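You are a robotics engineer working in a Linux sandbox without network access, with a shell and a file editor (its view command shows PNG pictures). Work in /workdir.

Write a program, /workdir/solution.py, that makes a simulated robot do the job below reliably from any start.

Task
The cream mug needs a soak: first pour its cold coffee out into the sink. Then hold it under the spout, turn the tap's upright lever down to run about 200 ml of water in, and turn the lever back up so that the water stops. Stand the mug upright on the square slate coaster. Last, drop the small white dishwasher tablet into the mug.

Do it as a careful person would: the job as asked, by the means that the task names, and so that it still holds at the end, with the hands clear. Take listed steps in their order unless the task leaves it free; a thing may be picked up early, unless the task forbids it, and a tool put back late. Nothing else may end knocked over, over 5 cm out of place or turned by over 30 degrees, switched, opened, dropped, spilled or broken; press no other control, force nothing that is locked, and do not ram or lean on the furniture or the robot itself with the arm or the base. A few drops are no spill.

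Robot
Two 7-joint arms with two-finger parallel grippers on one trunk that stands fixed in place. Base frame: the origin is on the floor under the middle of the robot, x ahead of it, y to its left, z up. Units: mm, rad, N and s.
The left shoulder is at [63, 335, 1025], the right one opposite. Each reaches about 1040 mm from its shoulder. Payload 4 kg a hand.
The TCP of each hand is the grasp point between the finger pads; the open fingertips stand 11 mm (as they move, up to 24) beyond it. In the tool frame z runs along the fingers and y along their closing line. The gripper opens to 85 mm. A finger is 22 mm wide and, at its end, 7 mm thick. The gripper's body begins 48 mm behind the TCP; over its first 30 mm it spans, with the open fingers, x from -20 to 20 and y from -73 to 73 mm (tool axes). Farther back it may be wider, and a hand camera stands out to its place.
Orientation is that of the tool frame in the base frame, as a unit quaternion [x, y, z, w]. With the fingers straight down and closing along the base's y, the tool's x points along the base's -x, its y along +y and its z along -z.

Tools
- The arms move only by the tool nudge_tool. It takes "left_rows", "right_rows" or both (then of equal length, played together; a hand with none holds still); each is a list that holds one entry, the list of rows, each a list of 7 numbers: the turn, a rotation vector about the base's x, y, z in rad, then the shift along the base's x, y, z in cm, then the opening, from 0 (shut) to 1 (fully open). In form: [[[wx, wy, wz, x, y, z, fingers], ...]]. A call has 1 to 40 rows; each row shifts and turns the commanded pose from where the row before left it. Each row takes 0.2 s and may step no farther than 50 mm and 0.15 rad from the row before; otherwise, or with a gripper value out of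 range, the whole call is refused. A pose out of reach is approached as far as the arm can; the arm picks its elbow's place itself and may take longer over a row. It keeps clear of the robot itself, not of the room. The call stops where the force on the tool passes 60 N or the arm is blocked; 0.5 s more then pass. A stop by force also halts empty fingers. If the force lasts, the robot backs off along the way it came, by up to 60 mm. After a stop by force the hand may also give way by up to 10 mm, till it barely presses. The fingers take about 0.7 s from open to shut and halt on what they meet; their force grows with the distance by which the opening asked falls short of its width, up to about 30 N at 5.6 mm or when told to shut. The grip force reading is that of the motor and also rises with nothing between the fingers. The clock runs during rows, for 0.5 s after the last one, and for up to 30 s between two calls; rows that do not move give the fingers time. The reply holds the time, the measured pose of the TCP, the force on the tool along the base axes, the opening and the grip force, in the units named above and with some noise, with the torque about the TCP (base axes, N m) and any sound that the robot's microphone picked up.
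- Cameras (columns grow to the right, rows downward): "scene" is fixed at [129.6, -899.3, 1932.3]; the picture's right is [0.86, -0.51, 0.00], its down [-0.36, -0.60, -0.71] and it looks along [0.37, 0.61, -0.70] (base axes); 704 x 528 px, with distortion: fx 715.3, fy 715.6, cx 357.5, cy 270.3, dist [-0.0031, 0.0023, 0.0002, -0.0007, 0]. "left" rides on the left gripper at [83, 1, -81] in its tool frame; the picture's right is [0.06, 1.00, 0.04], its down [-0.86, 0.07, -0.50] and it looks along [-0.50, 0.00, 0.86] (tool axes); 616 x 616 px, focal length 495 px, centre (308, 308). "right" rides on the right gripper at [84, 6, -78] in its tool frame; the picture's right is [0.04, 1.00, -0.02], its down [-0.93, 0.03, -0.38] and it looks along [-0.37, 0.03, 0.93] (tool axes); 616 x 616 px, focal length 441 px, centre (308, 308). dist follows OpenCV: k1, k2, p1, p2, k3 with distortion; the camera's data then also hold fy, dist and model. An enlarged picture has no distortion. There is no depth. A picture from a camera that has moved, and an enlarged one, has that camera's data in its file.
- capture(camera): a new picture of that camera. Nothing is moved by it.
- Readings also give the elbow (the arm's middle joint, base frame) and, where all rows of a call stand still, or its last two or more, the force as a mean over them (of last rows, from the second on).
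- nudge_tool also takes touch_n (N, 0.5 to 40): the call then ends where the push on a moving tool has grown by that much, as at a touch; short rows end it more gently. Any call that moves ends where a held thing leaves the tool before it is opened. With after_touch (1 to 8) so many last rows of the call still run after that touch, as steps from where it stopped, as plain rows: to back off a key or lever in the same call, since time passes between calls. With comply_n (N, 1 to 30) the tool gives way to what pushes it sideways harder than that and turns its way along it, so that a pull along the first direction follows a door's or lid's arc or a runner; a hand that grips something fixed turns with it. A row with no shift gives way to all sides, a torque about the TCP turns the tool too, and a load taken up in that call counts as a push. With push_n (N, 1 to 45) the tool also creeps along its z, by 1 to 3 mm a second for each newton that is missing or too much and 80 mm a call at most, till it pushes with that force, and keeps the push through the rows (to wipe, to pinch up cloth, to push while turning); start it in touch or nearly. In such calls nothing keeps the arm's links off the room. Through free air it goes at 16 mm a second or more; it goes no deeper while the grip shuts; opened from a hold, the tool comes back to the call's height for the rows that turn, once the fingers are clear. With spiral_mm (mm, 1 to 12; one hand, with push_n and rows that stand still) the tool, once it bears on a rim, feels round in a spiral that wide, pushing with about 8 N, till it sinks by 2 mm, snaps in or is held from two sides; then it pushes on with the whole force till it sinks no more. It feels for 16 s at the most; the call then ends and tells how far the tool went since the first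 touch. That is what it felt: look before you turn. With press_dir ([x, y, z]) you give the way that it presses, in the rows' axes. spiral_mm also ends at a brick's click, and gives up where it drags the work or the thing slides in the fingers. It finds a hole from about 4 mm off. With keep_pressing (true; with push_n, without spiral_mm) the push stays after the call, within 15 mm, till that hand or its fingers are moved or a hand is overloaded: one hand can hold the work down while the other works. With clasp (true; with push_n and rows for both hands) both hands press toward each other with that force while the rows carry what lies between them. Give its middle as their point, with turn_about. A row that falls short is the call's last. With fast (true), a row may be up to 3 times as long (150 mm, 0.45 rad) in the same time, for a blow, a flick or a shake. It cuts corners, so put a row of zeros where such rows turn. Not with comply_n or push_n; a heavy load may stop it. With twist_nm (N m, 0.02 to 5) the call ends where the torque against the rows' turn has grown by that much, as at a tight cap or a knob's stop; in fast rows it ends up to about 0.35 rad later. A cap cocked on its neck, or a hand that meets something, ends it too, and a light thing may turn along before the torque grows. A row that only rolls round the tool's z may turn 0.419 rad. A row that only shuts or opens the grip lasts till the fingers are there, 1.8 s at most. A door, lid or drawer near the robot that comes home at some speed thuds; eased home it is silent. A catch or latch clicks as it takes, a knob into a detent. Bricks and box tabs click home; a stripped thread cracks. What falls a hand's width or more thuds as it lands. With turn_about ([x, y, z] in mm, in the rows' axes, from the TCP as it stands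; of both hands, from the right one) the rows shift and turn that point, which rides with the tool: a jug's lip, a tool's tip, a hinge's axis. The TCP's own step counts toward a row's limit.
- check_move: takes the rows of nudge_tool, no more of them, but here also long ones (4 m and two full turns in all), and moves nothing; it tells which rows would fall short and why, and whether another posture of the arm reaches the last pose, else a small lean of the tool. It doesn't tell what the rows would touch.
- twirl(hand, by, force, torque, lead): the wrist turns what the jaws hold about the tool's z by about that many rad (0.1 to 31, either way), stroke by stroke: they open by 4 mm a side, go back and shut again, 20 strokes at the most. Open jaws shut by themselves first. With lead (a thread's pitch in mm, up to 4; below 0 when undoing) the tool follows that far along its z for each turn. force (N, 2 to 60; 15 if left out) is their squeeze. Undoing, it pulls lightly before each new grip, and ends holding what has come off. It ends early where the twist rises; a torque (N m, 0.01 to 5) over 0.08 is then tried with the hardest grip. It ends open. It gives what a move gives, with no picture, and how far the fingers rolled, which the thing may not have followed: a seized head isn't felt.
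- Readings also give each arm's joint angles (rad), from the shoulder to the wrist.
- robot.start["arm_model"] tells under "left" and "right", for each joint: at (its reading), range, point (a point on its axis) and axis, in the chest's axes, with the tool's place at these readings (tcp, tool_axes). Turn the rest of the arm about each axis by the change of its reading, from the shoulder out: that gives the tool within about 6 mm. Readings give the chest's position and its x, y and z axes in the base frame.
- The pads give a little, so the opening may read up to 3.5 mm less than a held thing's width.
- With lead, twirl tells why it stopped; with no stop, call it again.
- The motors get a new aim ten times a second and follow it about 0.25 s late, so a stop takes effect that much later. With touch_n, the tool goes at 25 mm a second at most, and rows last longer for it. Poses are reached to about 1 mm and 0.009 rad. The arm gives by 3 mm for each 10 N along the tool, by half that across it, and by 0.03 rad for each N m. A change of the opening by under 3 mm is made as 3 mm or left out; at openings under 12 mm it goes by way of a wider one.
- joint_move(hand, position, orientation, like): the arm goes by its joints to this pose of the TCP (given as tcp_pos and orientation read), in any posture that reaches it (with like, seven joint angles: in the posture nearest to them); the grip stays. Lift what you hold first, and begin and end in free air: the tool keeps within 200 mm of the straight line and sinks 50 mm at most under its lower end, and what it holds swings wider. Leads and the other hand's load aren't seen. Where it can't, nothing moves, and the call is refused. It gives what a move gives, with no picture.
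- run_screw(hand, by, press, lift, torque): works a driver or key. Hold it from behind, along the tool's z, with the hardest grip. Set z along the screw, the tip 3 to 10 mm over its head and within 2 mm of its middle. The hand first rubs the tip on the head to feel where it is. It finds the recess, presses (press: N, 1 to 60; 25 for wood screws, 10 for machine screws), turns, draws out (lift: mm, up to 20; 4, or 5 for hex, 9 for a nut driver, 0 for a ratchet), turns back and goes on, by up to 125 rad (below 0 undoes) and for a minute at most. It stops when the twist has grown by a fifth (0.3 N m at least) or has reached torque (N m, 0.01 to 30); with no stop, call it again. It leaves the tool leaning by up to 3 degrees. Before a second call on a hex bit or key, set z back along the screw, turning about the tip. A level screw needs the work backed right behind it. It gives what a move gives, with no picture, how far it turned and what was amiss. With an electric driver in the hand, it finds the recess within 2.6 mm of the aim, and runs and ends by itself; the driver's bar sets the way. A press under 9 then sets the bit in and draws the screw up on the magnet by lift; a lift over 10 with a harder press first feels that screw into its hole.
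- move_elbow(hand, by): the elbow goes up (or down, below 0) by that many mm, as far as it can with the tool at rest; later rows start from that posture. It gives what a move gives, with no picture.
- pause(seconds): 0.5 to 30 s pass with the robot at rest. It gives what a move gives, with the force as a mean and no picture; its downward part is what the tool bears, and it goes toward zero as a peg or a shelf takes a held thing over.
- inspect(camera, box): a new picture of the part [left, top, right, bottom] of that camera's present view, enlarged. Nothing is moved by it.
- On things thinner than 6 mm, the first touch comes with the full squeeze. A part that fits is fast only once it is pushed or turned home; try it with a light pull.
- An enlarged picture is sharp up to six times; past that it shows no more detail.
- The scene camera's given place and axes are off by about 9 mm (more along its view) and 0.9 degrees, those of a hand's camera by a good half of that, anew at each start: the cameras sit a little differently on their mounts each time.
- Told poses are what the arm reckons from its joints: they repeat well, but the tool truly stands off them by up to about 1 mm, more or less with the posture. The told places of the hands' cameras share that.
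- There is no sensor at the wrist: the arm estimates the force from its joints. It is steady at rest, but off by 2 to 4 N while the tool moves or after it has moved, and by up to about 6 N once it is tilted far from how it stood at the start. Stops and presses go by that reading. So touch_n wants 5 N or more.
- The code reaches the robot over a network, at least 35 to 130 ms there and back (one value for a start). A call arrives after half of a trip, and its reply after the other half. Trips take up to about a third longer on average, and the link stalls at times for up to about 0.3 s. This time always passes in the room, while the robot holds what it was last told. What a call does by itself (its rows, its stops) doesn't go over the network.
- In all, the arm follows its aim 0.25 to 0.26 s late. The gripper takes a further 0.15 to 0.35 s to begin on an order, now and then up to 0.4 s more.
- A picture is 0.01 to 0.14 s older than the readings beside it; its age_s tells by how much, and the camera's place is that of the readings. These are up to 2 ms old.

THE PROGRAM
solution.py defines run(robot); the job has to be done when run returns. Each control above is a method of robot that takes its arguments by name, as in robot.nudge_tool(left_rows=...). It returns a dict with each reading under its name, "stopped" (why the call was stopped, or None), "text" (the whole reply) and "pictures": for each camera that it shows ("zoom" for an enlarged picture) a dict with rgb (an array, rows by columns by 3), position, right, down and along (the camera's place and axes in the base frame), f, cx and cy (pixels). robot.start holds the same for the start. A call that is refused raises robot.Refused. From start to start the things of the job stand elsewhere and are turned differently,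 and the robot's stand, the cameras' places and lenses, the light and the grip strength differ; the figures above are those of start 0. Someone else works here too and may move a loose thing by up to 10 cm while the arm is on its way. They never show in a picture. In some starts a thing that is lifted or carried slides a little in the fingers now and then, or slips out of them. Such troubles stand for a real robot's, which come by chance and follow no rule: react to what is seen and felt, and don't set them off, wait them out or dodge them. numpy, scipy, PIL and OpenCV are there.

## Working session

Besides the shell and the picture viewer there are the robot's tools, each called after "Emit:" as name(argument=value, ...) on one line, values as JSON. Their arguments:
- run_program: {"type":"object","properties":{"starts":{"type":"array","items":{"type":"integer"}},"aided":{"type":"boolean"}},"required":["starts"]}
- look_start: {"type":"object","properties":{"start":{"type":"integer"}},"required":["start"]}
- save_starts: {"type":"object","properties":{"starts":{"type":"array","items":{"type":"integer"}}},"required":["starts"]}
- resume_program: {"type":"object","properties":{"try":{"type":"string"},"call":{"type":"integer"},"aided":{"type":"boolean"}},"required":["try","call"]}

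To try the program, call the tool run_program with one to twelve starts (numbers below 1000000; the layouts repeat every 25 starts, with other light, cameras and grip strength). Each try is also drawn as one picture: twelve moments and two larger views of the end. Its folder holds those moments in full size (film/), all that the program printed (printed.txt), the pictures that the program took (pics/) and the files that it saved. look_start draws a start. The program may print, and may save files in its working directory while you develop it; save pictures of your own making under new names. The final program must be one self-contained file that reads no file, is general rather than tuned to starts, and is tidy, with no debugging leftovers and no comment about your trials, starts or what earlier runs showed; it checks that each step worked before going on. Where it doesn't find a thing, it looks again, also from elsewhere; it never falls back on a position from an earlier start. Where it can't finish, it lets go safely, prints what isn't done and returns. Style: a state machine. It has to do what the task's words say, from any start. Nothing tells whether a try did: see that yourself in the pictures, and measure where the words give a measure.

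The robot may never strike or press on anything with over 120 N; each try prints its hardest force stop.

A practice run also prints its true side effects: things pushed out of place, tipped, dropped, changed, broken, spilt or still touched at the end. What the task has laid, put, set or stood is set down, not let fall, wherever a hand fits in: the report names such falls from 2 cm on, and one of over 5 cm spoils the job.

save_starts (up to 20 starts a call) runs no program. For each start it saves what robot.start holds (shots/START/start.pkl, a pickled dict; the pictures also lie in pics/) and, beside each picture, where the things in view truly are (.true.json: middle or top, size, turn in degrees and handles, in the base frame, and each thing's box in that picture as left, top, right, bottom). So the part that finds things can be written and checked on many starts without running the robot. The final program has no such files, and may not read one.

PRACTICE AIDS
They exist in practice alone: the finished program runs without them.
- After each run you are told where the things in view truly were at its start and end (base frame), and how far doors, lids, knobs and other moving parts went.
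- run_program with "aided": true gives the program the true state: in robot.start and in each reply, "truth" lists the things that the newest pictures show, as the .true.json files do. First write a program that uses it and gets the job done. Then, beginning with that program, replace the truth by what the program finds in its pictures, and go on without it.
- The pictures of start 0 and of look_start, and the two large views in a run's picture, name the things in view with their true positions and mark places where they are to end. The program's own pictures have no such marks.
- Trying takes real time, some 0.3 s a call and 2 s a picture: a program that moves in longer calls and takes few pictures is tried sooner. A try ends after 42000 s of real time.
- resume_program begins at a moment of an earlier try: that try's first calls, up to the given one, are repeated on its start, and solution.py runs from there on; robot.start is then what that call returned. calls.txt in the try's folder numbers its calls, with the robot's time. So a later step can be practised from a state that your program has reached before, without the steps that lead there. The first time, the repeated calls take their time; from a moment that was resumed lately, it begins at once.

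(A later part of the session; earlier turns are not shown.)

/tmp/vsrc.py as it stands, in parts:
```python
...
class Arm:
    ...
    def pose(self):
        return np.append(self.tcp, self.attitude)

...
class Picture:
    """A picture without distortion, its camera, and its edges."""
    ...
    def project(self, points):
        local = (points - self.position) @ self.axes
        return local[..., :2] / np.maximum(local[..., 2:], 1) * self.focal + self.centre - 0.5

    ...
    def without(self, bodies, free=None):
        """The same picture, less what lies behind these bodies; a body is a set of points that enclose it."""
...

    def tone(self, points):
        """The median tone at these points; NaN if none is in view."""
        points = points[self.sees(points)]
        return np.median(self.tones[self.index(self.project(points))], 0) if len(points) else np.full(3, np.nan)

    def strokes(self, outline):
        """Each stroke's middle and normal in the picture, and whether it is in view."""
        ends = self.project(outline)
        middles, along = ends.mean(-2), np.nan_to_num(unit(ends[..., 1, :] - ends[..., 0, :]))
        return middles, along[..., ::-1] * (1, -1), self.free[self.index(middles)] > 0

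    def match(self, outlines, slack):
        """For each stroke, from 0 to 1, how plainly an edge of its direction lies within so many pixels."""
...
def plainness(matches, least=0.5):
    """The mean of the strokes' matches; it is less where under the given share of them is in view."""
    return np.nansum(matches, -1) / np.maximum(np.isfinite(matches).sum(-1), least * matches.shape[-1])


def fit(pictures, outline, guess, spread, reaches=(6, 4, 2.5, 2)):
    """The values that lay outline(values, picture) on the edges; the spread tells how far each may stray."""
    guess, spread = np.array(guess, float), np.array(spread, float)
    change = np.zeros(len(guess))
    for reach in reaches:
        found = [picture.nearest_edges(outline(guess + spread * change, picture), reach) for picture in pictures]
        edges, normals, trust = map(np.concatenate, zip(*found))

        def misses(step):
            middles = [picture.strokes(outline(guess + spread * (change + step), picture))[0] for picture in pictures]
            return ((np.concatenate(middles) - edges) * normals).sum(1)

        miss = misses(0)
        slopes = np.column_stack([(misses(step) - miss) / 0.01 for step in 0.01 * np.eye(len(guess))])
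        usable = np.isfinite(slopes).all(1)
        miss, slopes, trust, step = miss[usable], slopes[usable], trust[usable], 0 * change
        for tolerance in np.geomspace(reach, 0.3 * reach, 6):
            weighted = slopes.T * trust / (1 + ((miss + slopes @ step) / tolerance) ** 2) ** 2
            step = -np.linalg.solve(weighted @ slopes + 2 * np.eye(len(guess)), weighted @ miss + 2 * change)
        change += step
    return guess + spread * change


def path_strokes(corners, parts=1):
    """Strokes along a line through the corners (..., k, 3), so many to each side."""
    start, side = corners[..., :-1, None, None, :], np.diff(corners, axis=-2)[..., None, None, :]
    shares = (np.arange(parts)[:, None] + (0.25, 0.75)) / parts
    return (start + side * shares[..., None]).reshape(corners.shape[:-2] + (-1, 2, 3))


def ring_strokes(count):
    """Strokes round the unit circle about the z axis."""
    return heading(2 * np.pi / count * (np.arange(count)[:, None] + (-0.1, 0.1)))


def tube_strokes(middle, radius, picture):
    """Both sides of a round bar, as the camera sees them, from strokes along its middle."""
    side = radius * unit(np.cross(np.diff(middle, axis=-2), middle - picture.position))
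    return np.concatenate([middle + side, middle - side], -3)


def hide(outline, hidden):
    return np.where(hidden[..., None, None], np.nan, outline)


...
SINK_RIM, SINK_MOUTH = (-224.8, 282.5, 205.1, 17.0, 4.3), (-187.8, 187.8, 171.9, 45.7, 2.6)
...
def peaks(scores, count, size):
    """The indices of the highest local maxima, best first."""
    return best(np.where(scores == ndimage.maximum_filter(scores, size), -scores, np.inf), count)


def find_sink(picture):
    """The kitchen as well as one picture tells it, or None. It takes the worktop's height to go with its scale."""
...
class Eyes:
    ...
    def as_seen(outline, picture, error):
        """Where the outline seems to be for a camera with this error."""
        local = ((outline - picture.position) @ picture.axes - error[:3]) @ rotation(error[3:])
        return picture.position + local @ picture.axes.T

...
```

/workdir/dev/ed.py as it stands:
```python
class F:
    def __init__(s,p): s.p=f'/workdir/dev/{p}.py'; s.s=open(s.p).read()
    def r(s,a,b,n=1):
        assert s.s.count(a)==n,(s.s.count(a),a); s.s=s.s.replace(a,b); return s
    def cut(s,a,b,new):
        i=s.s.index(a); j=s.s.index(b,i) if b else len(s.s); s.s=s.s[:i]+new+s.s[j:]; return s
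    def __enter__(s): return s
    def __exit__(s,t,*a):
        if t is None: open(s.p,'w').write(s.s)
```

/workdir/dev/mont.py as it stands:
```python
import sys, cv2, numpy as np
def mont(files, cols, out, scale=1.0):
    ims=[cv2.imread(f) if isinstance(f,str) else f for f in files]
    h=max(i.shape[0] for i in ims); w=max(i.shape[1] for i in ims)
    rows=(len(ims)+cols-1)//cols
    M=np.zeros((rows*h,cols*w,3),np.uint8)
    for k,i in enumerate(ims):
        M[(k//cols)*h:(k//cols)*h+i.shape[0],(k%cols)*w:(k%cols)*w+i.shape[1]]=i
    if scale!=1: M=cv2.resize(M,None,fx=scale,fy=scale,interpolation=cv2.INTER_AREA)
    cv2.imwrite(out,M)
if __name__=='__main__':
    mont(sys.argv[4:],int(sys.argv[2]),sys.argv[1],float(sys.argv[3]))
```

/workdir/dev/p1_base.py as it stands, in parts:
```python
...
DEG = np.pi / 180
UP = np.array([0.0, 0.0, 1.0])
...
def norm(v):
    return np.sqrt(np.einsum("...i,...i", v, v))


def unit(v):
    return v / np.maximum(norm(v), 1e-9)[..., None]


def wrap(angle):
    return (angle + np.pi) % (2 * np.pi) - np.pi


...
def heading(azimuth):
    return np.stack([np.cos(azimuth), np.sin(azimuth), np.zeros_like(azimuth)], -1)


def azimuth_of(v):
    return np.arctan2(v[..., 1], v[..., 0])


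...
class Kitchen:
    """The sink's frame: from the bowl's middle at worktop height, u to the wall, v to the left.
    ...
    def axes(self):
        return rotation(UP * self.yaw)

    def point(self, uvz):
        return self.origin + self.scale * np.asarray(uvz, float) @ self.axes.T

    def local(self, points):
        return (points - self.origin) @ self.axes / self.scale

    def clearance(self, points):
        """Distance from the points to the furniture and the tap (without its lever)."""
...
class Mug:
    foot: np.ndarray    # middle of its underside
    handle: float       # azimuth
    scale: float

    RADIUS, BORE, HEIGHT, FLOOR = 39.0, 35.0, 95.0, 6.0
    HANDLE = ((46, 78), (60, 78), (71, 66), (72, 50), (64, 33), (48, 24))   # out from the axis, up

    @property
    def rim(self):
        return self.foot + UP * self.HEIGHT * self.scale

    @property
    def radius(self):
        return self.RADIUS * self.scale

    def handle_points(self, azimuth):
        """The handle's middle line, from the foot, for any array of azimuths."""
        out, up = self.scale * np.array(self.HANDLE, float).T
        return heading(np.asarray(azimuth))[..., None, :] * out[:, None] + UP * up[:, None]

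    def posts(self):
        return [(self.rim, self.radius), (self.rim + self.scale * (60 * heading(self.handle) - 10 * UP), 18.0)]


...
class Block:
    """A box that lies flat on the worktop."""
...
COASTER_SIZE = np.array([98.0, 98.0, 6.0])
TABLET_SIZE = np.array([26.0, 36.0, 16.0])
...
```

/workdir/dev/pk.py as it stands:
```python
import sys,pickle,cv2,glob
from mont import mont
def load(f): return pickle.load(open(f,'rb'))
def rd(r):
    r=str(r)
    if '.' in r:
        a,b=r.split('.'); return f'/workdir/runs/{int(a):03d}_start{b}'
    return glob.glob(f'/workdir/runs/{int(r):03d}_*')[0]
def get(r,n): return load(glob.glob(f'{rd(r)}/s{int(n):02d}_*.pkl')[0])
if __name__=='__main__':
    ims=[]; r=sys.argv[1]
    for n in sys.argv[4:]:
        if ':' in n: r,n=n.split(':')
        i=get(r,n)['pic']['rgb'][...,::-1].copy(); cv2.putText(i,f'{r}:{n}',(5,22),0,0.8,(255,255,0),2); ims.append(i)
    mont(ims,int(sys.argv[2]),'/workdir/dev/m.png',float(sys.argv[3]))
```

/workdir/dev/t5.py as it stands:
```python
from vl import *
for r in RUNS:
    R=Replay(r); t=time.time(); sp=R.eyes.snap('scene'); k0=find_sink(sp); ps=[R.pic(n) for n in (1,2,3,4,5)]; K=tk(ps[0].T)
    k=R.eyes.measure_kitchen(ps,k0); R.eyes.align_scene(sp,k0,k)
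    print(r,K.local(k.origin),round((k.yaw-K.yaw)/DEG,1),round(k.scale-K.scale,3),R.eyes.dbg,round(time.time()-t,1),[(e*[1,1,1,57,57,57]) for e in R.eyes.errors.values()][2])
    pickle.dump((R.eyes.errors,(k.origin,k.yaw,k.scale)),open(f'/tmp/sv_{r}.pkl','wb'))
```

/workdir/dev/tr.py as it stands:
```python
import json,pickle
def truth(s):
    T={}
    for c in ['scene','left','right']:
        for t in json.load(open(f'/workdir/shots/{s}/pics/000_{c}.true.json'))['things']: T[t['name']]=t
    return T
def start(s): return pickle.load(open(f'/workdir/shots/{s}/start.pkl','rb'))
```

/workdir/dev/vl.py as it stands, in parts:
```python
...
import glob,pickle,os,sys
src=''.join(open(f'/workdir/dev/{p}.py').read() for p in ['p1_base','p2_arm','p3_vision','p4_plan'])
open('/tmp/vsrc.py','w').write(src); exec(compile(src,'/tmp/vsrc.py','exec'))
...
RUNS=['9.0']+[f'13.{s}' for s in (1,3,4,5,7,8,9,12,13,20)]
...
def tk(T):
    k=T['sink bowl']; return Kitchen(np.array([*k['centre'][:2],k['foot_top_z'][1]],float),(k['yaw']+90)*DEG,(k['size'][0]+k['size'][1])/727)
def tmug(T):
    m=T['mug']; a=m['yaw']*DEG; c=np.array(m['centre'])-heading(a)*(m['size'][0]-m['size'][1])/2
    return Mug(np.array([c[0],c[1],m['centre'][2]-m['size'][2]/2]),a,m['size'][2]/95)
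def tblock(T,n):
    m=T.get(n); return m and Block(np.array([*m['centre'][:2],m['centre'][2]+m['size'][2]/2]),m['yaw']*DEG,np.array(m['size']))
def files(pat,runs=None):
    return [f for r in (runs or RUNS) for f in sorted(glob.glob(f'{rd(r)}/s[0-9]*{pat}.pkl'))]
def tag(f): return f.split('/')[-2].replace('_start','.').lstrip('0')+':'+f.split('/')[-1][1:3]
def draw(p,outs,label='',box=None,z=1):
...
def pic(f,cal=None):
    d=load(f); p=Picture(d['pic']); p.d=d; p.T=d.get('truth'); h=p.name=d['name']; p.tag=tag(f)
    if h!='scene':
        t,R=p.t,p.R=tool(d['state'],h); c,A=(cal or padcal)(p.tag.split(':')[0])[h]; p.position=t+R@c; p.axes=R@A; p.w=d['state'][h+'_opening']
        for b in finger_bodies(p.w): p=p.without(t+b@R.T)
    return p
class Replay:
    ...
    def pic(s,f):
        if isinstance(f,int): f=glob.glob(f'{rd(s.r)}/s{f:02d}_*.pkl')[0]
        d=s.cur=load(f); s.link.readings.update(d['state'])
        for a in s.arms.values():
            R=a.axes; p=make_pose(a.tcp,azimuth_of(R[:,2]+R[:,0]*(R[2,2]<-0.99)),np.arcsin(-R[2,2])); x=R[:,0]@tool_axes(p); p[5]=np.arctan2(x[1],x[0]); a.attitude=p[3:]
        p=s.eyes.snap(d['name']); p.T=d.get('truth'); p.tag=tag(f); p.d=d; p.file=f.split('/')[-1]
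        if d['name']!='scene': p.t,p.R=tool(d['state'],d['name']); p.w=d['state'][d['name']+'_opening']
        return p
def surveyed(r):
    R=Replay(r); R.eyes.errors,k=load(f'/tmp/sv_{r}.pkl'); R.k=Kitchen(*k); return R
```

View /workdir/dev/m.png

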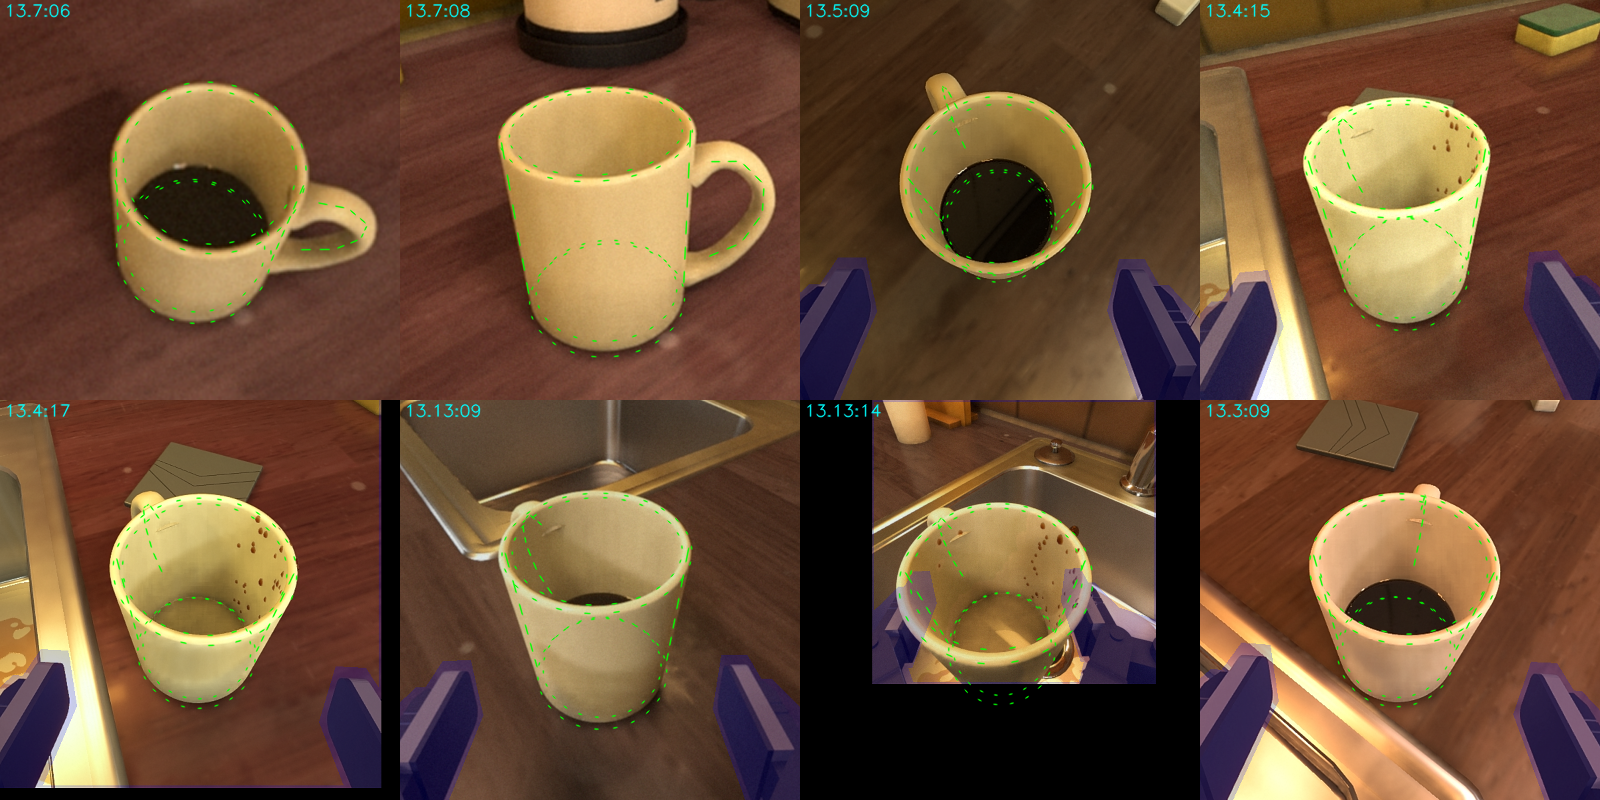

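```bash
cd /workdir/dev; python3 - <<'E'
from ed import F
with F('p3_vision') as f:
    f.cut('    def tone(self, points):','    def strokes(self','''    def tone(self, points):
        """The tones at any array of points; NaN where they are out of view."""
        index = self.index(self.project(points))
        return np.where(self.free[index][..., None] > 0, self.tones[index], np.nan)

''')
    f.r('''def fit(pictures, outline''','''def median(values, axis=0):
    """The median of the values that are in view; NaN if none is."""
    return np.ma.filled(np.ma.median(np.ma.masked_invalid(values), axis), np.nan)


def fit(pictures, outline''')
    f.s+='''# Loose things

def search_grid(kitchen, near, cell, level=0.0):
    """Points round the given place, or with none all over the worktop."""
    if near is None:
        return kitchen.point(np.stack(np.meshgrid(np.arange(Kitchen.FRONT, Kitchen.WALL - 20, cell),
                                                  np.arange(-900, 620, cell), level), -1)[:, :, 0])
    steps = np.arange(-30, 31, cell)
    return near + np.stack(np.meshgrid(steps, steps, 0), -1)[:, :, 0]


def evidence(pictures, outline, middles, cell):
    """For outlines about each of the middles, how much the pictures speak for them (above 0) or against."""
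    total = np.zeros(middles.shape[:-1])
    for picture in pictures:
        seen = picture.whole[picture.index(picture.project(middles))] > 0
        if seen.any():
            slack = 0.7 * cell * picture.focal[0] / np.median(norm(middles[seen] - picture.position))
            matches = picture.match(outline(seen, picture), int(np.clip(round(slack), 1, 5)))
            total[seen] += np.nansum(matches - 0.45, -1) / matches.shape[-1]
    return total


def behind_mug(points, foot, scale, picture):
    """Whether the body of a standing mug hides the points."""
    start, sight = points - foot, picture.position - points
    nearest = -(start * sight)[..., :2].sum(-1) / np.maximum(norm(sight[..., :2]) ** 2, 1)
    at_rim = np.maximum((Mug.HEIGHT * scale - start[..., 2]) / sight[..., 2], 0)
    return norm((start + sight * np.clip(nearest, 0, at_rim)[..., None])[..., :2]) < (Mug.RADIUS - 0.5) * scale


def mug_outline(feet, scale, picture, count=40):
    """The bodies of mugs that stand on any array of places."""
    feet, ring = feet[..., None, None, :], scale * ring_strokes(count)
    rims = feet + (Mug.HEIGHT - Mug.LIP) * scale * UP
    far = (ring * (picture.position - feet)).sum((-1, -2)) < 0
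    axis = feet + scale * path_strokes(np.outer((6, Mug.HEIGHT - 6), UP), count // 5)
    lower = np.concatenate([tube_strokes(axis, Mug.RADIUS * scale, picture), feet + 4 * UP + Mug.RADIUS * ring], -3)
    return np.concatenate([hide(rims + Mug.RADIUS * ring, ~far), hide(rims + Mug.BORE * ring + UP, far),
                           hide(lower, behind_mug(lower, feet, scale, picture)[..., 0])], -3)


def mug_bodies(mug):
    ring = (mug.radius + 3) * heading(np.arange(16) * np.pi / 8)
    handle = mug.foot + mug.handle_points(mug.handle)[:, None] + 11 * np.vstack([np.eye(3), -np.eye(3)])
    return [np.vstack([mug.foot + ring, mug.rim + ring]), handle.reshape(-1, 3)]


def mug_tone(mug, picture):
    return median(picture.tone(mug.rim + 37 * mug.scale * heading(np.arange(24) * np.pi / 12)))


def find_handle(pictures, mug, expected):
    turns = np.arange(0, 360, 3) * DEG
    middles = mug.foot + path_strokes(mug.handle_points(turns), 4)
    scores = 0.01 * np.cos(turns - expected)
    for picture in pictures:
        sides = tube_strokes(middles, 6.5 * mug.scale, picture)
        matches = picture.match(hide(sides, behind_mug(sides.mean(-2), mug.foot, mug.scale, picture)), 2)
        points = middles.mean(-2)
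        darker = mug_tone(mug, picture)[0] - picture.tone(points)[..., 0]
        darker[behind_mug(points, mug.foot, mug.scale, picture)] = np.nan
        scores += np.nan_to_num(matches - 0.35).mean(-1) - np.nan_to_num(np.clip(darker - 0.4, 0, 0.5)).mean(-1)
    return turns[np.argmax(ndimage.gaussian_filter1d(scores, 0.8, mode="wrap"))]


def find_mug(pictures, kitchen, near=None):
    """The standing mug, close to where it was or else anywhere on the worktop or in the bowl; or None."""
    scale, cell, found = kitchen.scale, 3 if near else 6, []
    grids = [search_grid(kitchen, near and near.foot, cell)]
    if not near:
        grids.append(search_grid(kitchen, None, cell, -Kitchen.BOWL_DEPTH)[130:171, 31:76])
    for feet in grids:
        scores = evidence(pictures, lambda seen, p: mug_outline(feet[seen], scale, p, 15), feet + 70 * UP, cell)
        for index in peaks(scores, 2 if near else 4, 5):
            foot = fit(pictures, lambda foot, p: mug_outline(foot, scale, p), feet[index], (10, 10, 1.5))
            matches = [p.match(mug_outline(foot, scale, p), 2) for p in pictures]
            found.append((np.nansum(np.array(matches) - 0.45), max(plainness(m, 0.27) for m in matches), foot))
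    found.sort(key=lambda entry: -entry[0])
    _, plain, foot = found[0]
    mug = Mug(foot, near.handle if near else azimuth_of(foot - pictures[0].position), scale)
    mug.handle = find_handle(pictures, mug, mug.handle)
    mug.dbg = [(round(a), round(float(b), 2)) for a, b, c in found[:1] + [f for f in found if norm(f[2] - foot) > 30][:2]]
    return mug


def box_outline(tops, yaws, size, picture, parts):
    """Boxes of one size, for any arrays of places and turns: the four upper edges first."""
    along, across = heading(yaws)[..., None, :] * size[0] / 2, heading(yaws + np.pi / 2)[..., None, :] * size[1] / 2
    signs = np.array([(1, 1), (-1, 1), (-1, -1), (1, -1), (1, 1)])
    corners = tops[..., None, :] + along * signs[:, :1] + across * signs[:, 1:]
    upper = path_strokes(corners, parts)
    away = np.cross(np.diff(corners, axis=-2), picture.position - corners[..., 1:, :])[..., 2] > 0
    outline = [upper, hide(upper - size[2] * UP, np.repeat(away, parts, -1))]
    if size[2] > 10:
        uprights = corners[..., :4, None, :] - size[2] * np.outer((0.3, 0.7), UP)
        outline.append(hide(uprights, away == np.roll(away, 1, -1)))
    return np.concatenate(outline, -3)


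def fit_box(pictures, grid, yaws, size, cell, count):
    """The boxes of this size that fit the pictures best, each with the evidence for it."""
    tops, yaws = np.broadcast_arrays(grid[:, :, None] + size[2] * UP, yaws[:, None])
    scores = evidence(pictures, lambda seen, p: box_outline(tops[seen], yaws[seen][:, 0], size, p, 3), tops, cell)
    for index in peaks(scores, count, 5):
        values = fit(pictures, lambda values, p: box_outline(values[:3], values[3], size, p, 8),
                     (*tops[index], yaws[index][0]), (8, 8, 0.7, 0.15), (5, 3, 2.5, 2))
        box = Block(values[:3], values[3], size)
        yield box, np.array([p.match(box_outline(box.top, box.yaw, size, p, 8), 1) for p in pictures])


def find_coaster(pictures, kitchen, near=None):
    """The coaster: a thin square that differs from the worktop in the same way all round."""
    size, found = COASTER_SIZE * kitchen.scale, []
    cell = 4 if near else 7
    grid = search_grid(kitchen, near and near.top - size[2] * UP, cell)
    for box, matches in fit_box(pictures, grid, np.arange(0, 90, 7.5) * DEG, size, cell, 3 if near else 10):
        steps = np.array([np.subtract(*(p.tone(box_outline(box.top, box.yaw, size + (rim, rim, 0), p, 8)[:32].mean(1))
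                                        for rim in (-10, 18))) for p in pictures])
        alike = np.clip((steps * unit(median(steps, 1))[:, None]).sum(-1) / 0.06, -1, 1)
        scores = np.minimum(matches[:, :32], 0.7) + 0.3 * alike
        if kitchen.clearance(box.top + 30 * UP) > 20 and abs(kitchen.local(box.top)[1]) > SINK_RIM[2]:
            found.append((np.nansum(scores - 0.55), plainness(scores, 0.4 if near else 0.7).max(), box))
    found.sort(key=lambda entry: -entry[0])
    if not found: return None
    _, plain, box = found[0]
    box.dbg = [(round(a), round(float(b), 2)) for a, b, c in found[:1] + [f for f in found if norm(f[2].top - box.top) > 30][:2]]
    return box


def find_tablet(pictures, kitchen, near=None):
    """The tablet: a small box, on any of its faces, that is brighter than all round it."""
    grid, ring = search_grid(kitchen, near and near.top - near.size[2] * UP, 5), heading(np.arange(10) * np.pi / 5)

    def glow(feet):
        inner, outer = ([p.tone(feet[..., None, :] + 12 * UP + radius * ring)[..., 0] for p in pictures] for radius in (7, 36))
        return np.nan_to_num(np.mean(inner, -1) - np.sort(np.nan_to_num(outer, nan=9), -1)[..., 6]).max(0)

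    found = []
    for index in peaks(glow(grid), 2 if near else 8, 9):
        if glow(grid[index]) < 0.3:
            break
        for face in range(3):
            size = np.roll(TABLET_SIZE, face) * kitchen.scale
            places = grid[index] + (search_grid(kitchen, grid[index], 5) - grid[index]) / 2.5
            for box, matches in fit_box(pictures, places, np.arange(0, 180, 10) * DEG, size, 2, 1):
                found.append((np.nansum(matches - 0.4), plainness(matches, 0.5).max(), box, glow(grid[index])))
    found.sort(key=lambda entry: -entry[0])
    if not found: return None
    _, plain, box, _ = found[0]
    box.dbg = [(round(a), round(float(b), 2), round(float(g), 2), round(c.size[2])) for a, b, c, g in found[:2] + [f for f in found if norm(f[2].top - box.top) > 30][:1]]
    return box


'''
with F('p1_base') as f:
    f.r("RADIUS, BORE, HEIGHT, FLOOR = 39.0, 35.0, 95.0, 6.0","RADIUS, BORE, HEIGHT, FLOOR, LIP = 39.0, 35.0, 95.0, 6.0, 1.5")
E
cat > t6.py <<'E'
from vl import *
from multiprocessing import Pool
cv2.setNumThreads(1)
def one(r):
    R=surveyed(r); k=R.k; ps=[R.pic(n) for n in (5,6,7)]; T=ps[2].T; o=[r]
    t=time.time(); m=find_mug(ps,k); M=tmug(T); o+=['\n  mug',m.foot-M.foot,round(wrap(m.handle-M.handle)/DEG),m.dbg,round(time.time()-t,1)]
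    ps=[p.without(mug_bodies(m)) for p in ps]
    for f,n,q in((find_coaster,'slate coaster',4),(find_tablet,'dishwasher tablet',2)):
        t=time.time(); b=f(ps,k); B=tblock(T,n); o+=['\n ',n[:5],b.top-B.top,round(wrap(q*(b.yaw-B.yaw))/DEG/q),b.dbg,round(time.time()-t,1)]
    return ' '.join(map(str,o))
with Pool(2) as P: print('\n'.join(P.map(one,RUNS)))
E
OMP_NUM_THREADS=1 python3 t6.py
```

```text
9.0 
  mug [ 217.1  195.9 -170.2] 139 [(5, 0.51), (4, 0.75), (4, 0.21)] 2.9 
  slate [ 1.2  0.9 -2.7] 0 [(22, 0.9), (5, 0.71), (-7, 0.61)] 4.5 
  dishw [ 0.5  0.  -2.7] 0 [(23, 0.84, 0.8, 16), (7, 0.64, 0.8, 26), (-4, 0.33, 1.02, 26)] 3.1
13.1 
  mug [ 1.1 -1.3 -0.9] 1 [(41, 0.78), (6, 0.48), (0, 0.45)] 3.1 
  slate [ 0.9 -2.  -0.8] 0 [(36, 0.98), (24, 0.89), (6, 0.68)] 5.4 
  dishw [-2.2 -0.5 -1.1] 0 [(52, 0.83, 1.03, 16), (20, 0.65, 1.03, 25), (6, 0.51, 0.67, 25)] 2.3
13.3 
  mug [ 1.3  0.4 -0.5] -1 [(36, 0.76), (2, 0.15), (2, 0.12)] 2.6 
  slate [-0.1 -0.6 -0.6] 0 [(40, 1.0), (0, 0.42), (-3, 0.76)] 4.9 
  dishw [-0.7  0.2 -0.5] 0 [(37, 0.84, 0.99, 16), (7, 0.53, 0.99, 36), (5, 0.49, 1.09, 26)] 1.9
13.4 
  mug [-0.2  0.6 -1. ] 0 [(63, 0.85), (1, 0.52), (-8, 0.07)] 2.7 
  slate [-0.4 -0.5 -2.3] 0 [(38, 1.0), (0, 0.65), (-4, 0.58)] 3.9 
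  dishw [-0.   0.  -1.6] 1 [(47, 0.8, 0.91, 16), (9, 0.53, 0.91, 25), (5, 0.48, 0.61, 25)] 2.3
13.5 
  mug [ 1.8  1.5 -0.5] 0 [(64, 0.85), (16, 0.65), (-1, 0.02)] 3.1 
  slate [-1.1  1.7 -2. ] 0 [(27, 1.0), (5, 0.5), (1, 0.18)] 4.6 
  dishw [ 0.9  0.3 -1.8] 1 [(34, 0.78, 1.09, 16), (8, 0.55, 0.68, 26), (8, 0.55, 0.68, 26)] 2.2
13.7 
  mug [ 2.3  0.7 -2.4] 0 [(37, 0.72), (0, 0.02), (0, 0.14)] 3.4 
  slate [ 1.7  4.4 -1.9] 0 [(24, 0.89), (-2, 0.35), (-4, 0.82)] 4.5 
  dishw [-1.3 -0.1 -1.6] 2 [(17, 0.68, 0.72, 16), (7, 0.5, 0.5, 27), (7, 0.5, 0.5, 27)] 2.2
13.8 
  mug [ 0.9  1.4 -1. ] -1 [(45, 0.79), (0, 0.0), (-4, 0.37)] 2.5 
  slate [ 2.3 -1.  -2.1] 0 [(31, 0.92), (1, 0.59), (0, 0.72)] 4.3 
  dishw [-0.6 -0.5 -2.5] -1 [(48, 0.85, 0.95, 16), (22, 0.71, 0.95, 26), (5, 0.5, 0.86, 16)] 2.4
13.9 
  mug [ 0.6 -1.8 -0. ] 0 [(34, 0.79), (-2, 0.43), (-4, 0.17)] 2.9 
  slate [-0.7  0.5 -1. ] 0 [(42, 1.0), (8, 0.71), (-16, 0.48)] 4.8 
  dishw [ 0.2 -0.1 -0.8] 0 [(23, 0.7, 0.97, 16), (6, 0.5, 0.63, 26), (6, 0.5, 0.63, 26)] 2.3
13.12 
  mug [1.4 0.8 1.5] 1 [(57, 0.85), (-6, 0.49), (-7, 0.13)] 2.7 
  slate [ 0.9  1.5 -0.3] 1 [(43, 1.0), (0, 0.47), (-4, 0.75)] 4.3 
  dishw [ 1.3  1.2 -0.1] -2 [(19, 0.75, 0.98, 16), (10, 0.59, 0.98, 27), (4, 0.48, 0.98, 37)] 2.1
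13.13 
  mug [ 5.7  2.3 -0.4] 7 [(34, 0.76), (3, 0.4), (2, 0.2)] 3.0 
  slate [ 3.4  2.2 -0.3] 0 [(28, 0.94), (-10, 0.57)] 4.6 
  dishw [-0.2  1.8 -0.7] -1 [(30, 0.76, 1.07, 16), (10, 0.5, 1.07, 26), (4, 0.49, 0.74, 16)] 2.2
13.20 
  mug [0.9 1.1 0.7] -2 [(39, 0.74), (2, 0.36), (-3, 0.38)] 2.8 
  slate [ 0.4 -0.3  0.4] 0 [(39, 0.99), (18, 0.88), (16, 0.88)] 4.3 
  dishw [ 0.7 -0.6 -0.1] 0 [(46, 0.77, 1.04, 16), (6, 0.5, 1.04, 25), (4, 0.49, 1.14, 16)] 2.3
```

```bash
cd /workdir/dev; cat > t2.py <<'E'
from vl import *
ims=[]
for r in ('9.0','13.1','13.20'):
    R=surveyed(r); k=R.k; ps=[R.pic(n) for n in (5,6,7)]; M=tmug(ps[2].T)
    B=sorted(fit_box(ps,search_grid(k,None,7),np.arange(0,90,7.5)*DEG,COASTER_SIZE*k.scale,7,10),key=lambda b:-np.nansum(b[1]-.45))[:3]
    for p in ps: ims.append(draw(p,[mug_outline(M.foot,k.scale,p)]+[box_outline(b.top,b.yaw,b.size,p,8) for b,_ in B],p.tag,None,0.75))
mont(ims,3,'m.png')
E
python3 t2.py
```

```text
(no output)
```

View /workdir/dev/m.png

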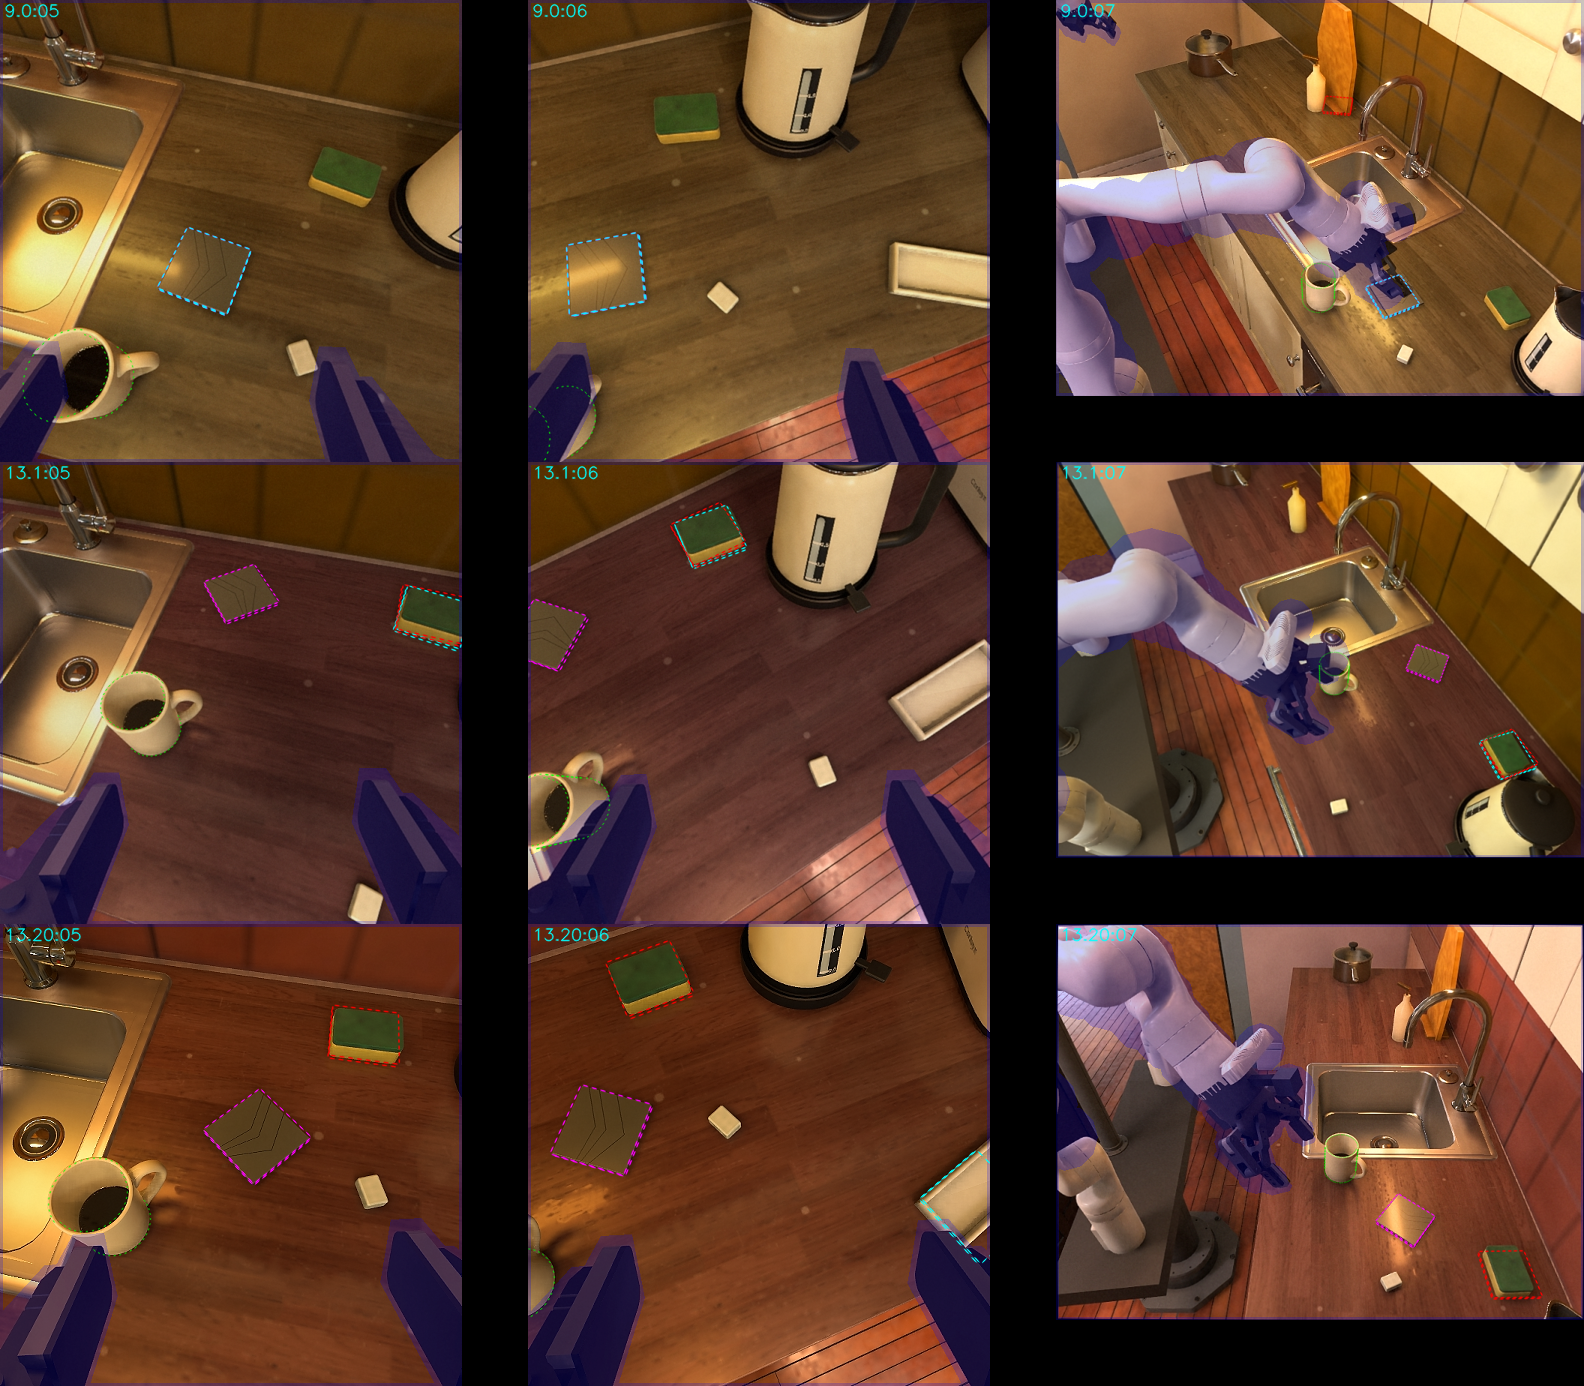

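```bash
cd /workdir/dev; cat > t2.py <<'E'
from vl import *
D={}
for T in [truth(n) for n in list(range(27))+[30]]+[load(files('',[r])[-1])['truth'] for r in RUNS]:
    k=tk(T)
    for n,t in T.items():
        if 'size' in t: D.setdefault(n,[]).append([*k.local(np.array(t['centre'])),*np.array(t['size'])/k.scale,wrap(t['yaw']*DEG-k.yaw)/DEG])
for n,v in D.items():
    v=np.array(v); print(n,len(v),v[:,:3].min(0).round(),v[:,:3].max(0).round(),v[:,3:6].mean(0),v[:,6].min().round(),v[:,6].max().round())
ims=[]
for n in (1,2,5,6,8,9,12,14,18,22):
    p=Picture(start(n)['pictures']['scene']); k=find_sink(p)
    g=k.point(np.stack(np.meshgrid(np.arange(330,-350,-2.),np.arange(-400,-1030,-2.),0,indexing='ij'),-1)[:,:,0])
    im=cv2.remap(p.rgb[...,::-1],p.project(g).astype(np.float32),None,1)
    for t,r in [((110,-680),130),((150,-520),70),((-240,-790),80)]: cv2.circle(im,(int((-400-t[1])/2),int((330-t[0])/2)),r//2,(0,255,0))
    ims.append(im)
mont(ims,5,'m.png')
E
python3 t2.py
```

```text
mug 39 [-276. -595. -139.] [ 195. -108.   75.] [115.8  78.   94.9] -174.0 156.0
sink bowl 39 [   0.    0. -159.] [   0.    0. -157.] [346.1 380.9 315.9] -90.0 -90.0
slate coaster 39 [-147. -528.    2.] [ 237. -279.    4.] [97.9 97.9  6. ] -176.0 151.0
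dishwasher tablet 39 [-288. -693.    7.] [ 189. -244.   22.] [26. 36. 16.] -177.0 179.0
dishwasher tablet tray 12 [-251. -804.    9.] [-223. -787.   11.] [170.   70.   20.1] -117.0 -73.0
plug 11 [219. 118.  15.] [229. 139.  17.] [68. 68. 27.] -135.0 -32.0
kettle base 9 [  61. -831.   11.] [ 185. -678.   12.] [179.4 179.4  23. ] -126.0 -40.0
kettle 9 [  43. -862.  114.] [ 183. -709.  115.] [218.8 155.8 195.6] -126.0 -40.0
soap bottle 7 [ 75. 373.  80.] [123. 427.  82.] [ 64.1  64.1 161.8] -146.0 -59.0
bread board on its foot 4 [227. 441. 180.] [239. 444. 180.] [219.9  80.1 359.5] -90.0 -89.0
saucepan lid 1 [-47. 886. 116.] [-47. 886. 116.] [179.8 179.8  58.3] -90.0 -90.0
saucepan 1 [-48. 802.  50.] [-48. 802.  50.] [344.1 177.9  97.2] -90.0 -90.0
```

View /workdir/dev/m.png

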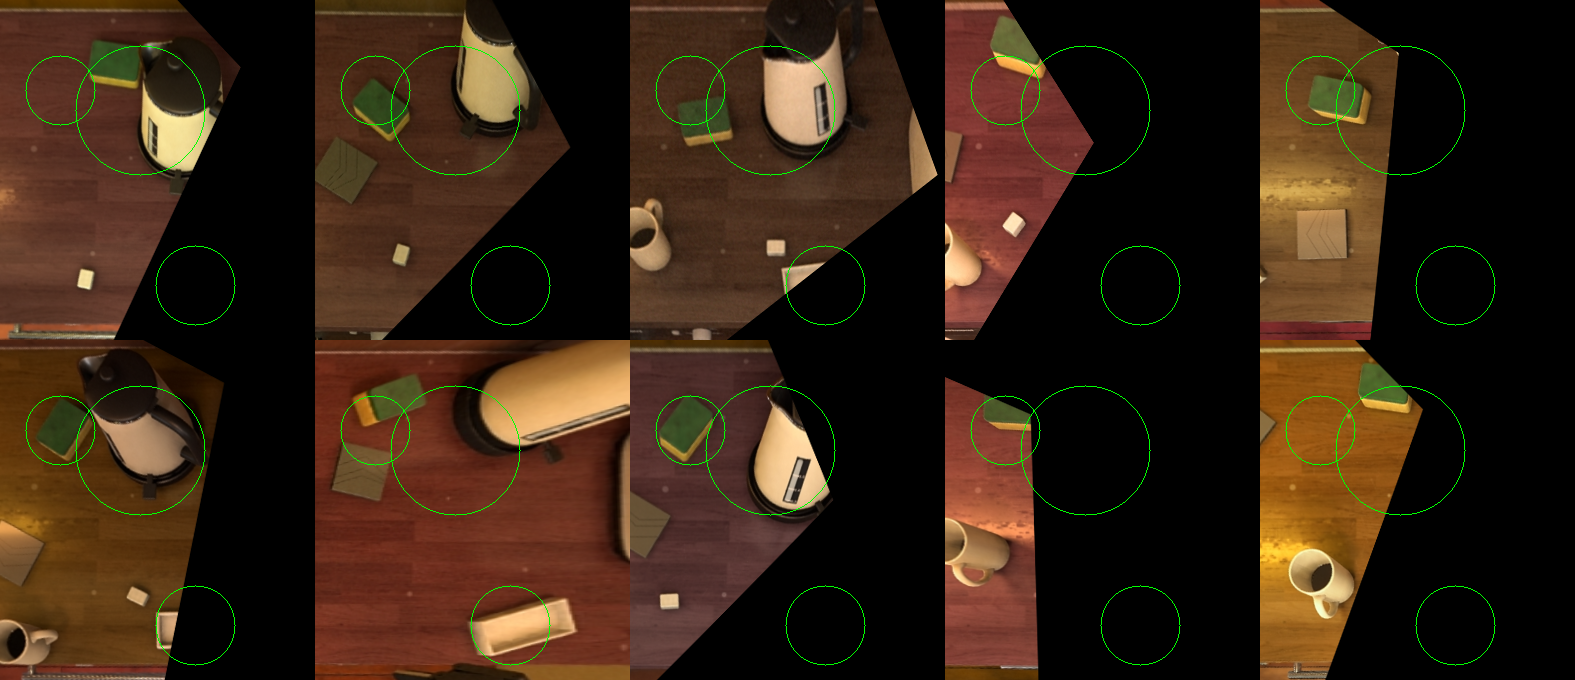

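```bash
cd /workdir/dev; python3 - <<'E'
from ed import F
with F('p3_vision') as f:
    f.r('''def fit(pictures, outline, guess, spread, reaches=(6, 4, 2.5, 2)):
    """The values that lay outline(values, picture) on the edges; the spread tells how far each may stray."""
    guess, spread = np.array(guess, float), np.array(spread, float)
    change = np.zeros(len(guess))
''','''def fit(pictures, outline, guess, spread, reaches=(6, 4, 2.5, 2), start=None):
    """The values that lay outline(values, picture) on the edges; the spread is how far each may be off its guess."""
    guess, spread = np.array(guess, float), np.array(spread, float)
    change = 0 * guess if start is None else (start - guess) / spread
''')
    f.r('''        return fit(pictures, lambda error, p: self.as_seen(p.pads, p, error), (*shift, 0, 0, 0), (5, 5, 5, *[0.005] * 3))
''','''        return fit(pictures, lambda error, p: self.as_seen(p.pads, p, error), np.zeros(6), self.HAND_SPREAD,
                   start=np.append(shift, np.zeros(3)))
''')
    f.r('''        values = fit(pictures + bare, outline, np.concatenate([tries[np.argmax(scores)], *errors.values()]),
                     (30, 30, 30, 0.05, 0.05, *(5, 5, 5, 0.005, 0.005, 0.005) * 2), (8, 5, 3, 2.5, 2, 2))
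''','''        values = fit(pictures + bare, outline, np.zeros(17), (40, 40, 40, 0.05, 0.05, *self.HAND_SPREAD * 2),
                     (8, 5, 3, 2.5, 2, 2), np.concatenate([tries[np.argmax(scores)], *errors.values()]))
''')
    f.r('''(*shift, *(kitchen.yaw - seen.yaw) * picture.axes[2]), (9, 9, 9, 0.01, 0.01, 0.01))''','''np.zeros(6), 2 * np.array(self.HAND_SPREAD), (5, 4, 3, 2, 2),
                                    np.append(shift, (kitchen.yaw - seen.yaw) * picture.axes[2]))''')
    f.r('''sits off its told pose."""

''','''sits off its told pose."""
    HAND_SPREAD = (4.5, 4.5, 4.5, 0.005, 0.005, 0.005)

''')
E
python3 t5.py | cut -c1-42,105-
cat > t7.py <<'E'
from vl import *
def mo(v,p):
    foot,scale=v[:3],p.s; lip,fz,bore,R,iz=v[3:8]; count=40
    ring=scale*ring_strokes(count); rims=foot+(95-lip)*scale*UP
    far=(ring*(p.position-foot)).sum((-1,-2))<0
    axis=foot+scale*path_strokes(np.outer((6,89),UP),8)
    lower=np.concatenate([tube_strokes(axis,R*scale,p),foot+fz*UP+R*ring],-3)
    return np.concatenate([hide(rims+R*ring,~far),hide(rims+bore*ring+iz*UP,far),hide(lower,behind_mug(lower,foot,scale*R/39,p)[...,0])])
V=[]
for r in RUNS:
    R=surveyed(r); k=R.k; fs=files('pick_mug',[r])
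    for a,b in zip(fs,fs[1:]):
        if int(tag(b)[-2:])!=int(tag(a)[-2:])+1: continue
        ps=[R.pic(a),R.pic(b)]; M=tmug(ps[1].T)
        if norm(tmug(ps[0].T).foot-M.foot)>1 or ps[1].T['mug']['tilt']>1: continue
        for p in ps: p.s=k.scale
        m=find_mug(ps,k,M); v=fit(ps,mo,[*m.foot,1.5,4,35,39,1],[10,10,1,2,3,1,.5,.01]); V.append(v[3:])
        print(ps[0].tag,v[:3]-M.foot,v[3:],m.dbg,round(wrap(m.handle-M.handle)/DEG))
print(np.median(V,0).round(2).tolist())
E
python3 t7.py
```

```text
9.0 [ 0.4  1.2 -2. ] -0.3 0.004 [0.76, 0.7.  -2.3  0.7  0.6 -0.4]
13.1 [-1.5 -0.8 -0.6] 0.4 0.002 [0.79, 0.70.8 -4.8 -0.4 -0.5  0. ]
13.3 [-1.   0.5 -0.4] 0.3 0.002 [0.85, 0.811.4  -2.5   0.3   0.2  -0.7]
13.4 [-1.6  1.2 -2.4] 0.3 0.004 [0.85, 0.82.9 -1.8 -0.5 -0.8 -0. ]
13.5 [-1.5  0.8 -2.1] 0.3 0.0 [0.83, 0.82,.   3.   0.  -0.2 -0. ]
13.7 [-1.2  1.1 -1. ] 0.1 -0.0 [0.79, 0.76.  -9.3 -0.2  0.3 -0.1]
13.8 [ 0.6  0.4 -2.2] -0.7 0.006 [0.78, 0.0.3  5.4 -0.   0.3 -0. ]
13.9 [-1.8  1.3 -1.1] 0.0 0.001 [0.79, 0.7.8 -1.8  0.3 -0.2  0. ]
13.12 [-2.   1.6  0.5] 0.1 -0.0 [0.84, 0.8  3.  -10.3  -0.5  -0.6  -0.8]
13.13 [-1.   1.9 -0.8] 0.3 0.002 [0.83, 0.   0.7 -10.6   0.2  -0.2  -0.7]
13.20 [-3.1  0.   0.3] 0.4 -0.002 [0.85, 05 -11.1  -0.2   0.   -0.   -0.5]
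9.0:08 [ 0.3 -0.4  3.6] [ 1.8  5.1 36.9 38.6  1. ] [(24, 0.68), (-39, 0.14)] 1
9.0:41 [-0.1 -0.8  1.1] [ 1.2  6.3 36.8 39.1  1. ] [(19, 0.64), (-28, 0.29)] 2
13.1:08 [ 0.3 -1.5  1.5] [ 0.9  4.5 37.2 38.9  1. ] [(22, 0.71), (-31, 0.24)] -2
13.1:33 [ 0.2 -1.   3.3] [ 1.4  6.6 36.5 39.3  1. ] [(29, 0.76), (-28, 0.21)] 0
13.3:08 [-0.4 -1.4  1.8] [ 1.6  4.8 37.  38.9  1. ] [(35, 0.8), (-33, 0.22)] -1
13.4:08 [ 0.2  2.  -0.9] [-0.3  5.1 37.5 38.9  1. ] [(23, 0.72)] 3
13.4:16 [ 2.5 -0.3 -2.9] [ 0.9  5.3 36.1 38.9  1. ] [(29, 0.77), (-34, 0.17)] 1
13.4:36 [ 1.8  0.2 -1.3] [ 2.5  5.  35.4 38.6  1. ] [(18, 0.7)] -1
13.4:39 [-0.3 -0.4  1.6] [ 1.2  6.3 36.9 39.   1. ] [(22, 0.66)] 1
13.5:08 [1.8 1.1 1.5] [ 1.   3.7 36.5 39.   1. ] [(36, 0.81)] 0
13.5:25 [0.6 1.1 1.3] [ 2.2  4.  35.8 38.9  1. ] [(29, 0.81), (-30, 0.15)] 1
13.7:08 [ 0.6 -0.3 -0.7] [ 1.2  3.9 35.8 38.6  1. ] [(22, 0.68), (-38, 0.16)] 135
13.7:16 [ 0.3 -0.5  2.3] [ 0.7  4.2 36.1 39.   1. ] [(18, 0.73), (-30, 0.08)] -2
13.7:32 [-0.2  0.7  1.6] [ 1.5  5.3 35.6 39.1  1. ] [(24, 0.68)] 2
13.8:08 [ 2.5 -0.9  1.1] [ 1.6  4.  35.4 39.   1. ] [(15, 0.72), (-26, 0.13)] 2
13.8:14 [ 0.5 -1.8  0.3] [ 1.3  5.2 35.6 38.9  1. ] [(22, 0.7), (-39, 0.1)] -2
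13.8:36 [ 0.5 -0.6  3.8] [ 2.5  6.1 36.6 38.8  1. ] [(26, 0.69), (-20, 0.22)] 2
13.8:39 [ 2.1 -2.6 -0.1] [ 0.4  4.6 37.4 38.9  1. ] [(16, 0.63), (-32, 0.19)] 1
13.9:08 [ 0.9 -2.7  2.7] [ 0.8  4.5 36.2 39.   1. ] [(28, 0.77), (-22, 0.24)] 0
13.9:39 [ 3.1 -1.4 -0.1] [ 1.1  4.  34.6 39.2  1. ] [(19, 0.78)] 0
13.12:08 [ 1.  -1.1  3.5] [ 3.   3.9 36.5 38.7  1. ] [(31, 0.8), (-25, 0.2)] 1
13.12:24 [ 1.9 -0.1 -1.5] [ 2.8  5.9 35.9 38.3  1. ] [(26, 0.73)] 3
13.13:08 [ 0.4  2.2 -1.3] [ 1.5  4.4 35.9 38.5  1. ] [(24, 0.71)] -38
13.13:18 [ 2.1  2.4 -1.3] [ 2.2  3.8 36.3 38.6  1. ] [(35, 0.81), (-30, 0.2)] -3
13.20:08 [ 0.7 -2.  -0.5] [ 0.8  3.6 37.2 39.   1. ] [(30, 0.77), (-32, 0.24)] 1
13.20:30 [ 1.9  1.  -0.7] [ 1.8  3.1 36.5 38.6  1. ] [(29, 0.8), (-23, 0.22)] -2
13.20:33 [ 0.3 -0.4  3.7] [ 2.4  5.4 36.5 38.8  1. ] [(38, 0.83)] -2
13.20:40 [ 2.   1.  -1.1] [ 2.6  3.5 36.2 38.5  1. ] [(30, 0.78), (-32, 0.2)] -1
[1.42, 4.55, 36.37, 38.89, 1.0]
```

```bash
cd /workdir/dev; cat > t2.py <<'E'
from vl import *
ims=[]
Mug.HANDLE=((42,76),(52,78.5),(62,75),(69.5,66),(71.5,54),(66,40),(56,29),(44,23))
for r,n in (('13.7',8),('13.7',9),('13.13',8),('13.13',9),('13.4',17),('13.5',9),('13.8',8),('13.20',9)):
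    R=surveyed(r); p=R.pic(n); k=R.k; M=tmug(p.T); m=find_mug([p],k,M); d=norm(m.rim-p.position)
    s=tube_strokes(m.foot+path_strokes(m.handle_points(M.handle),2),5.5*k.scale,p)
    ims.append(draw(p,[mug_outline(m.foot,k.scale,p),hide(s,behind_mug(s.mean(-2),m.foot,k.scale,p))],p.tag+f' {wrap(m.handle-M.handle)/DEG:.0f}',(p.project(m.foot+60*UP+20*heading(M.handle)),75*p.focal[0]/d),400))
mont(ims,4,'m.png')
E
python3 t2.py
```

```text
(no output)
```

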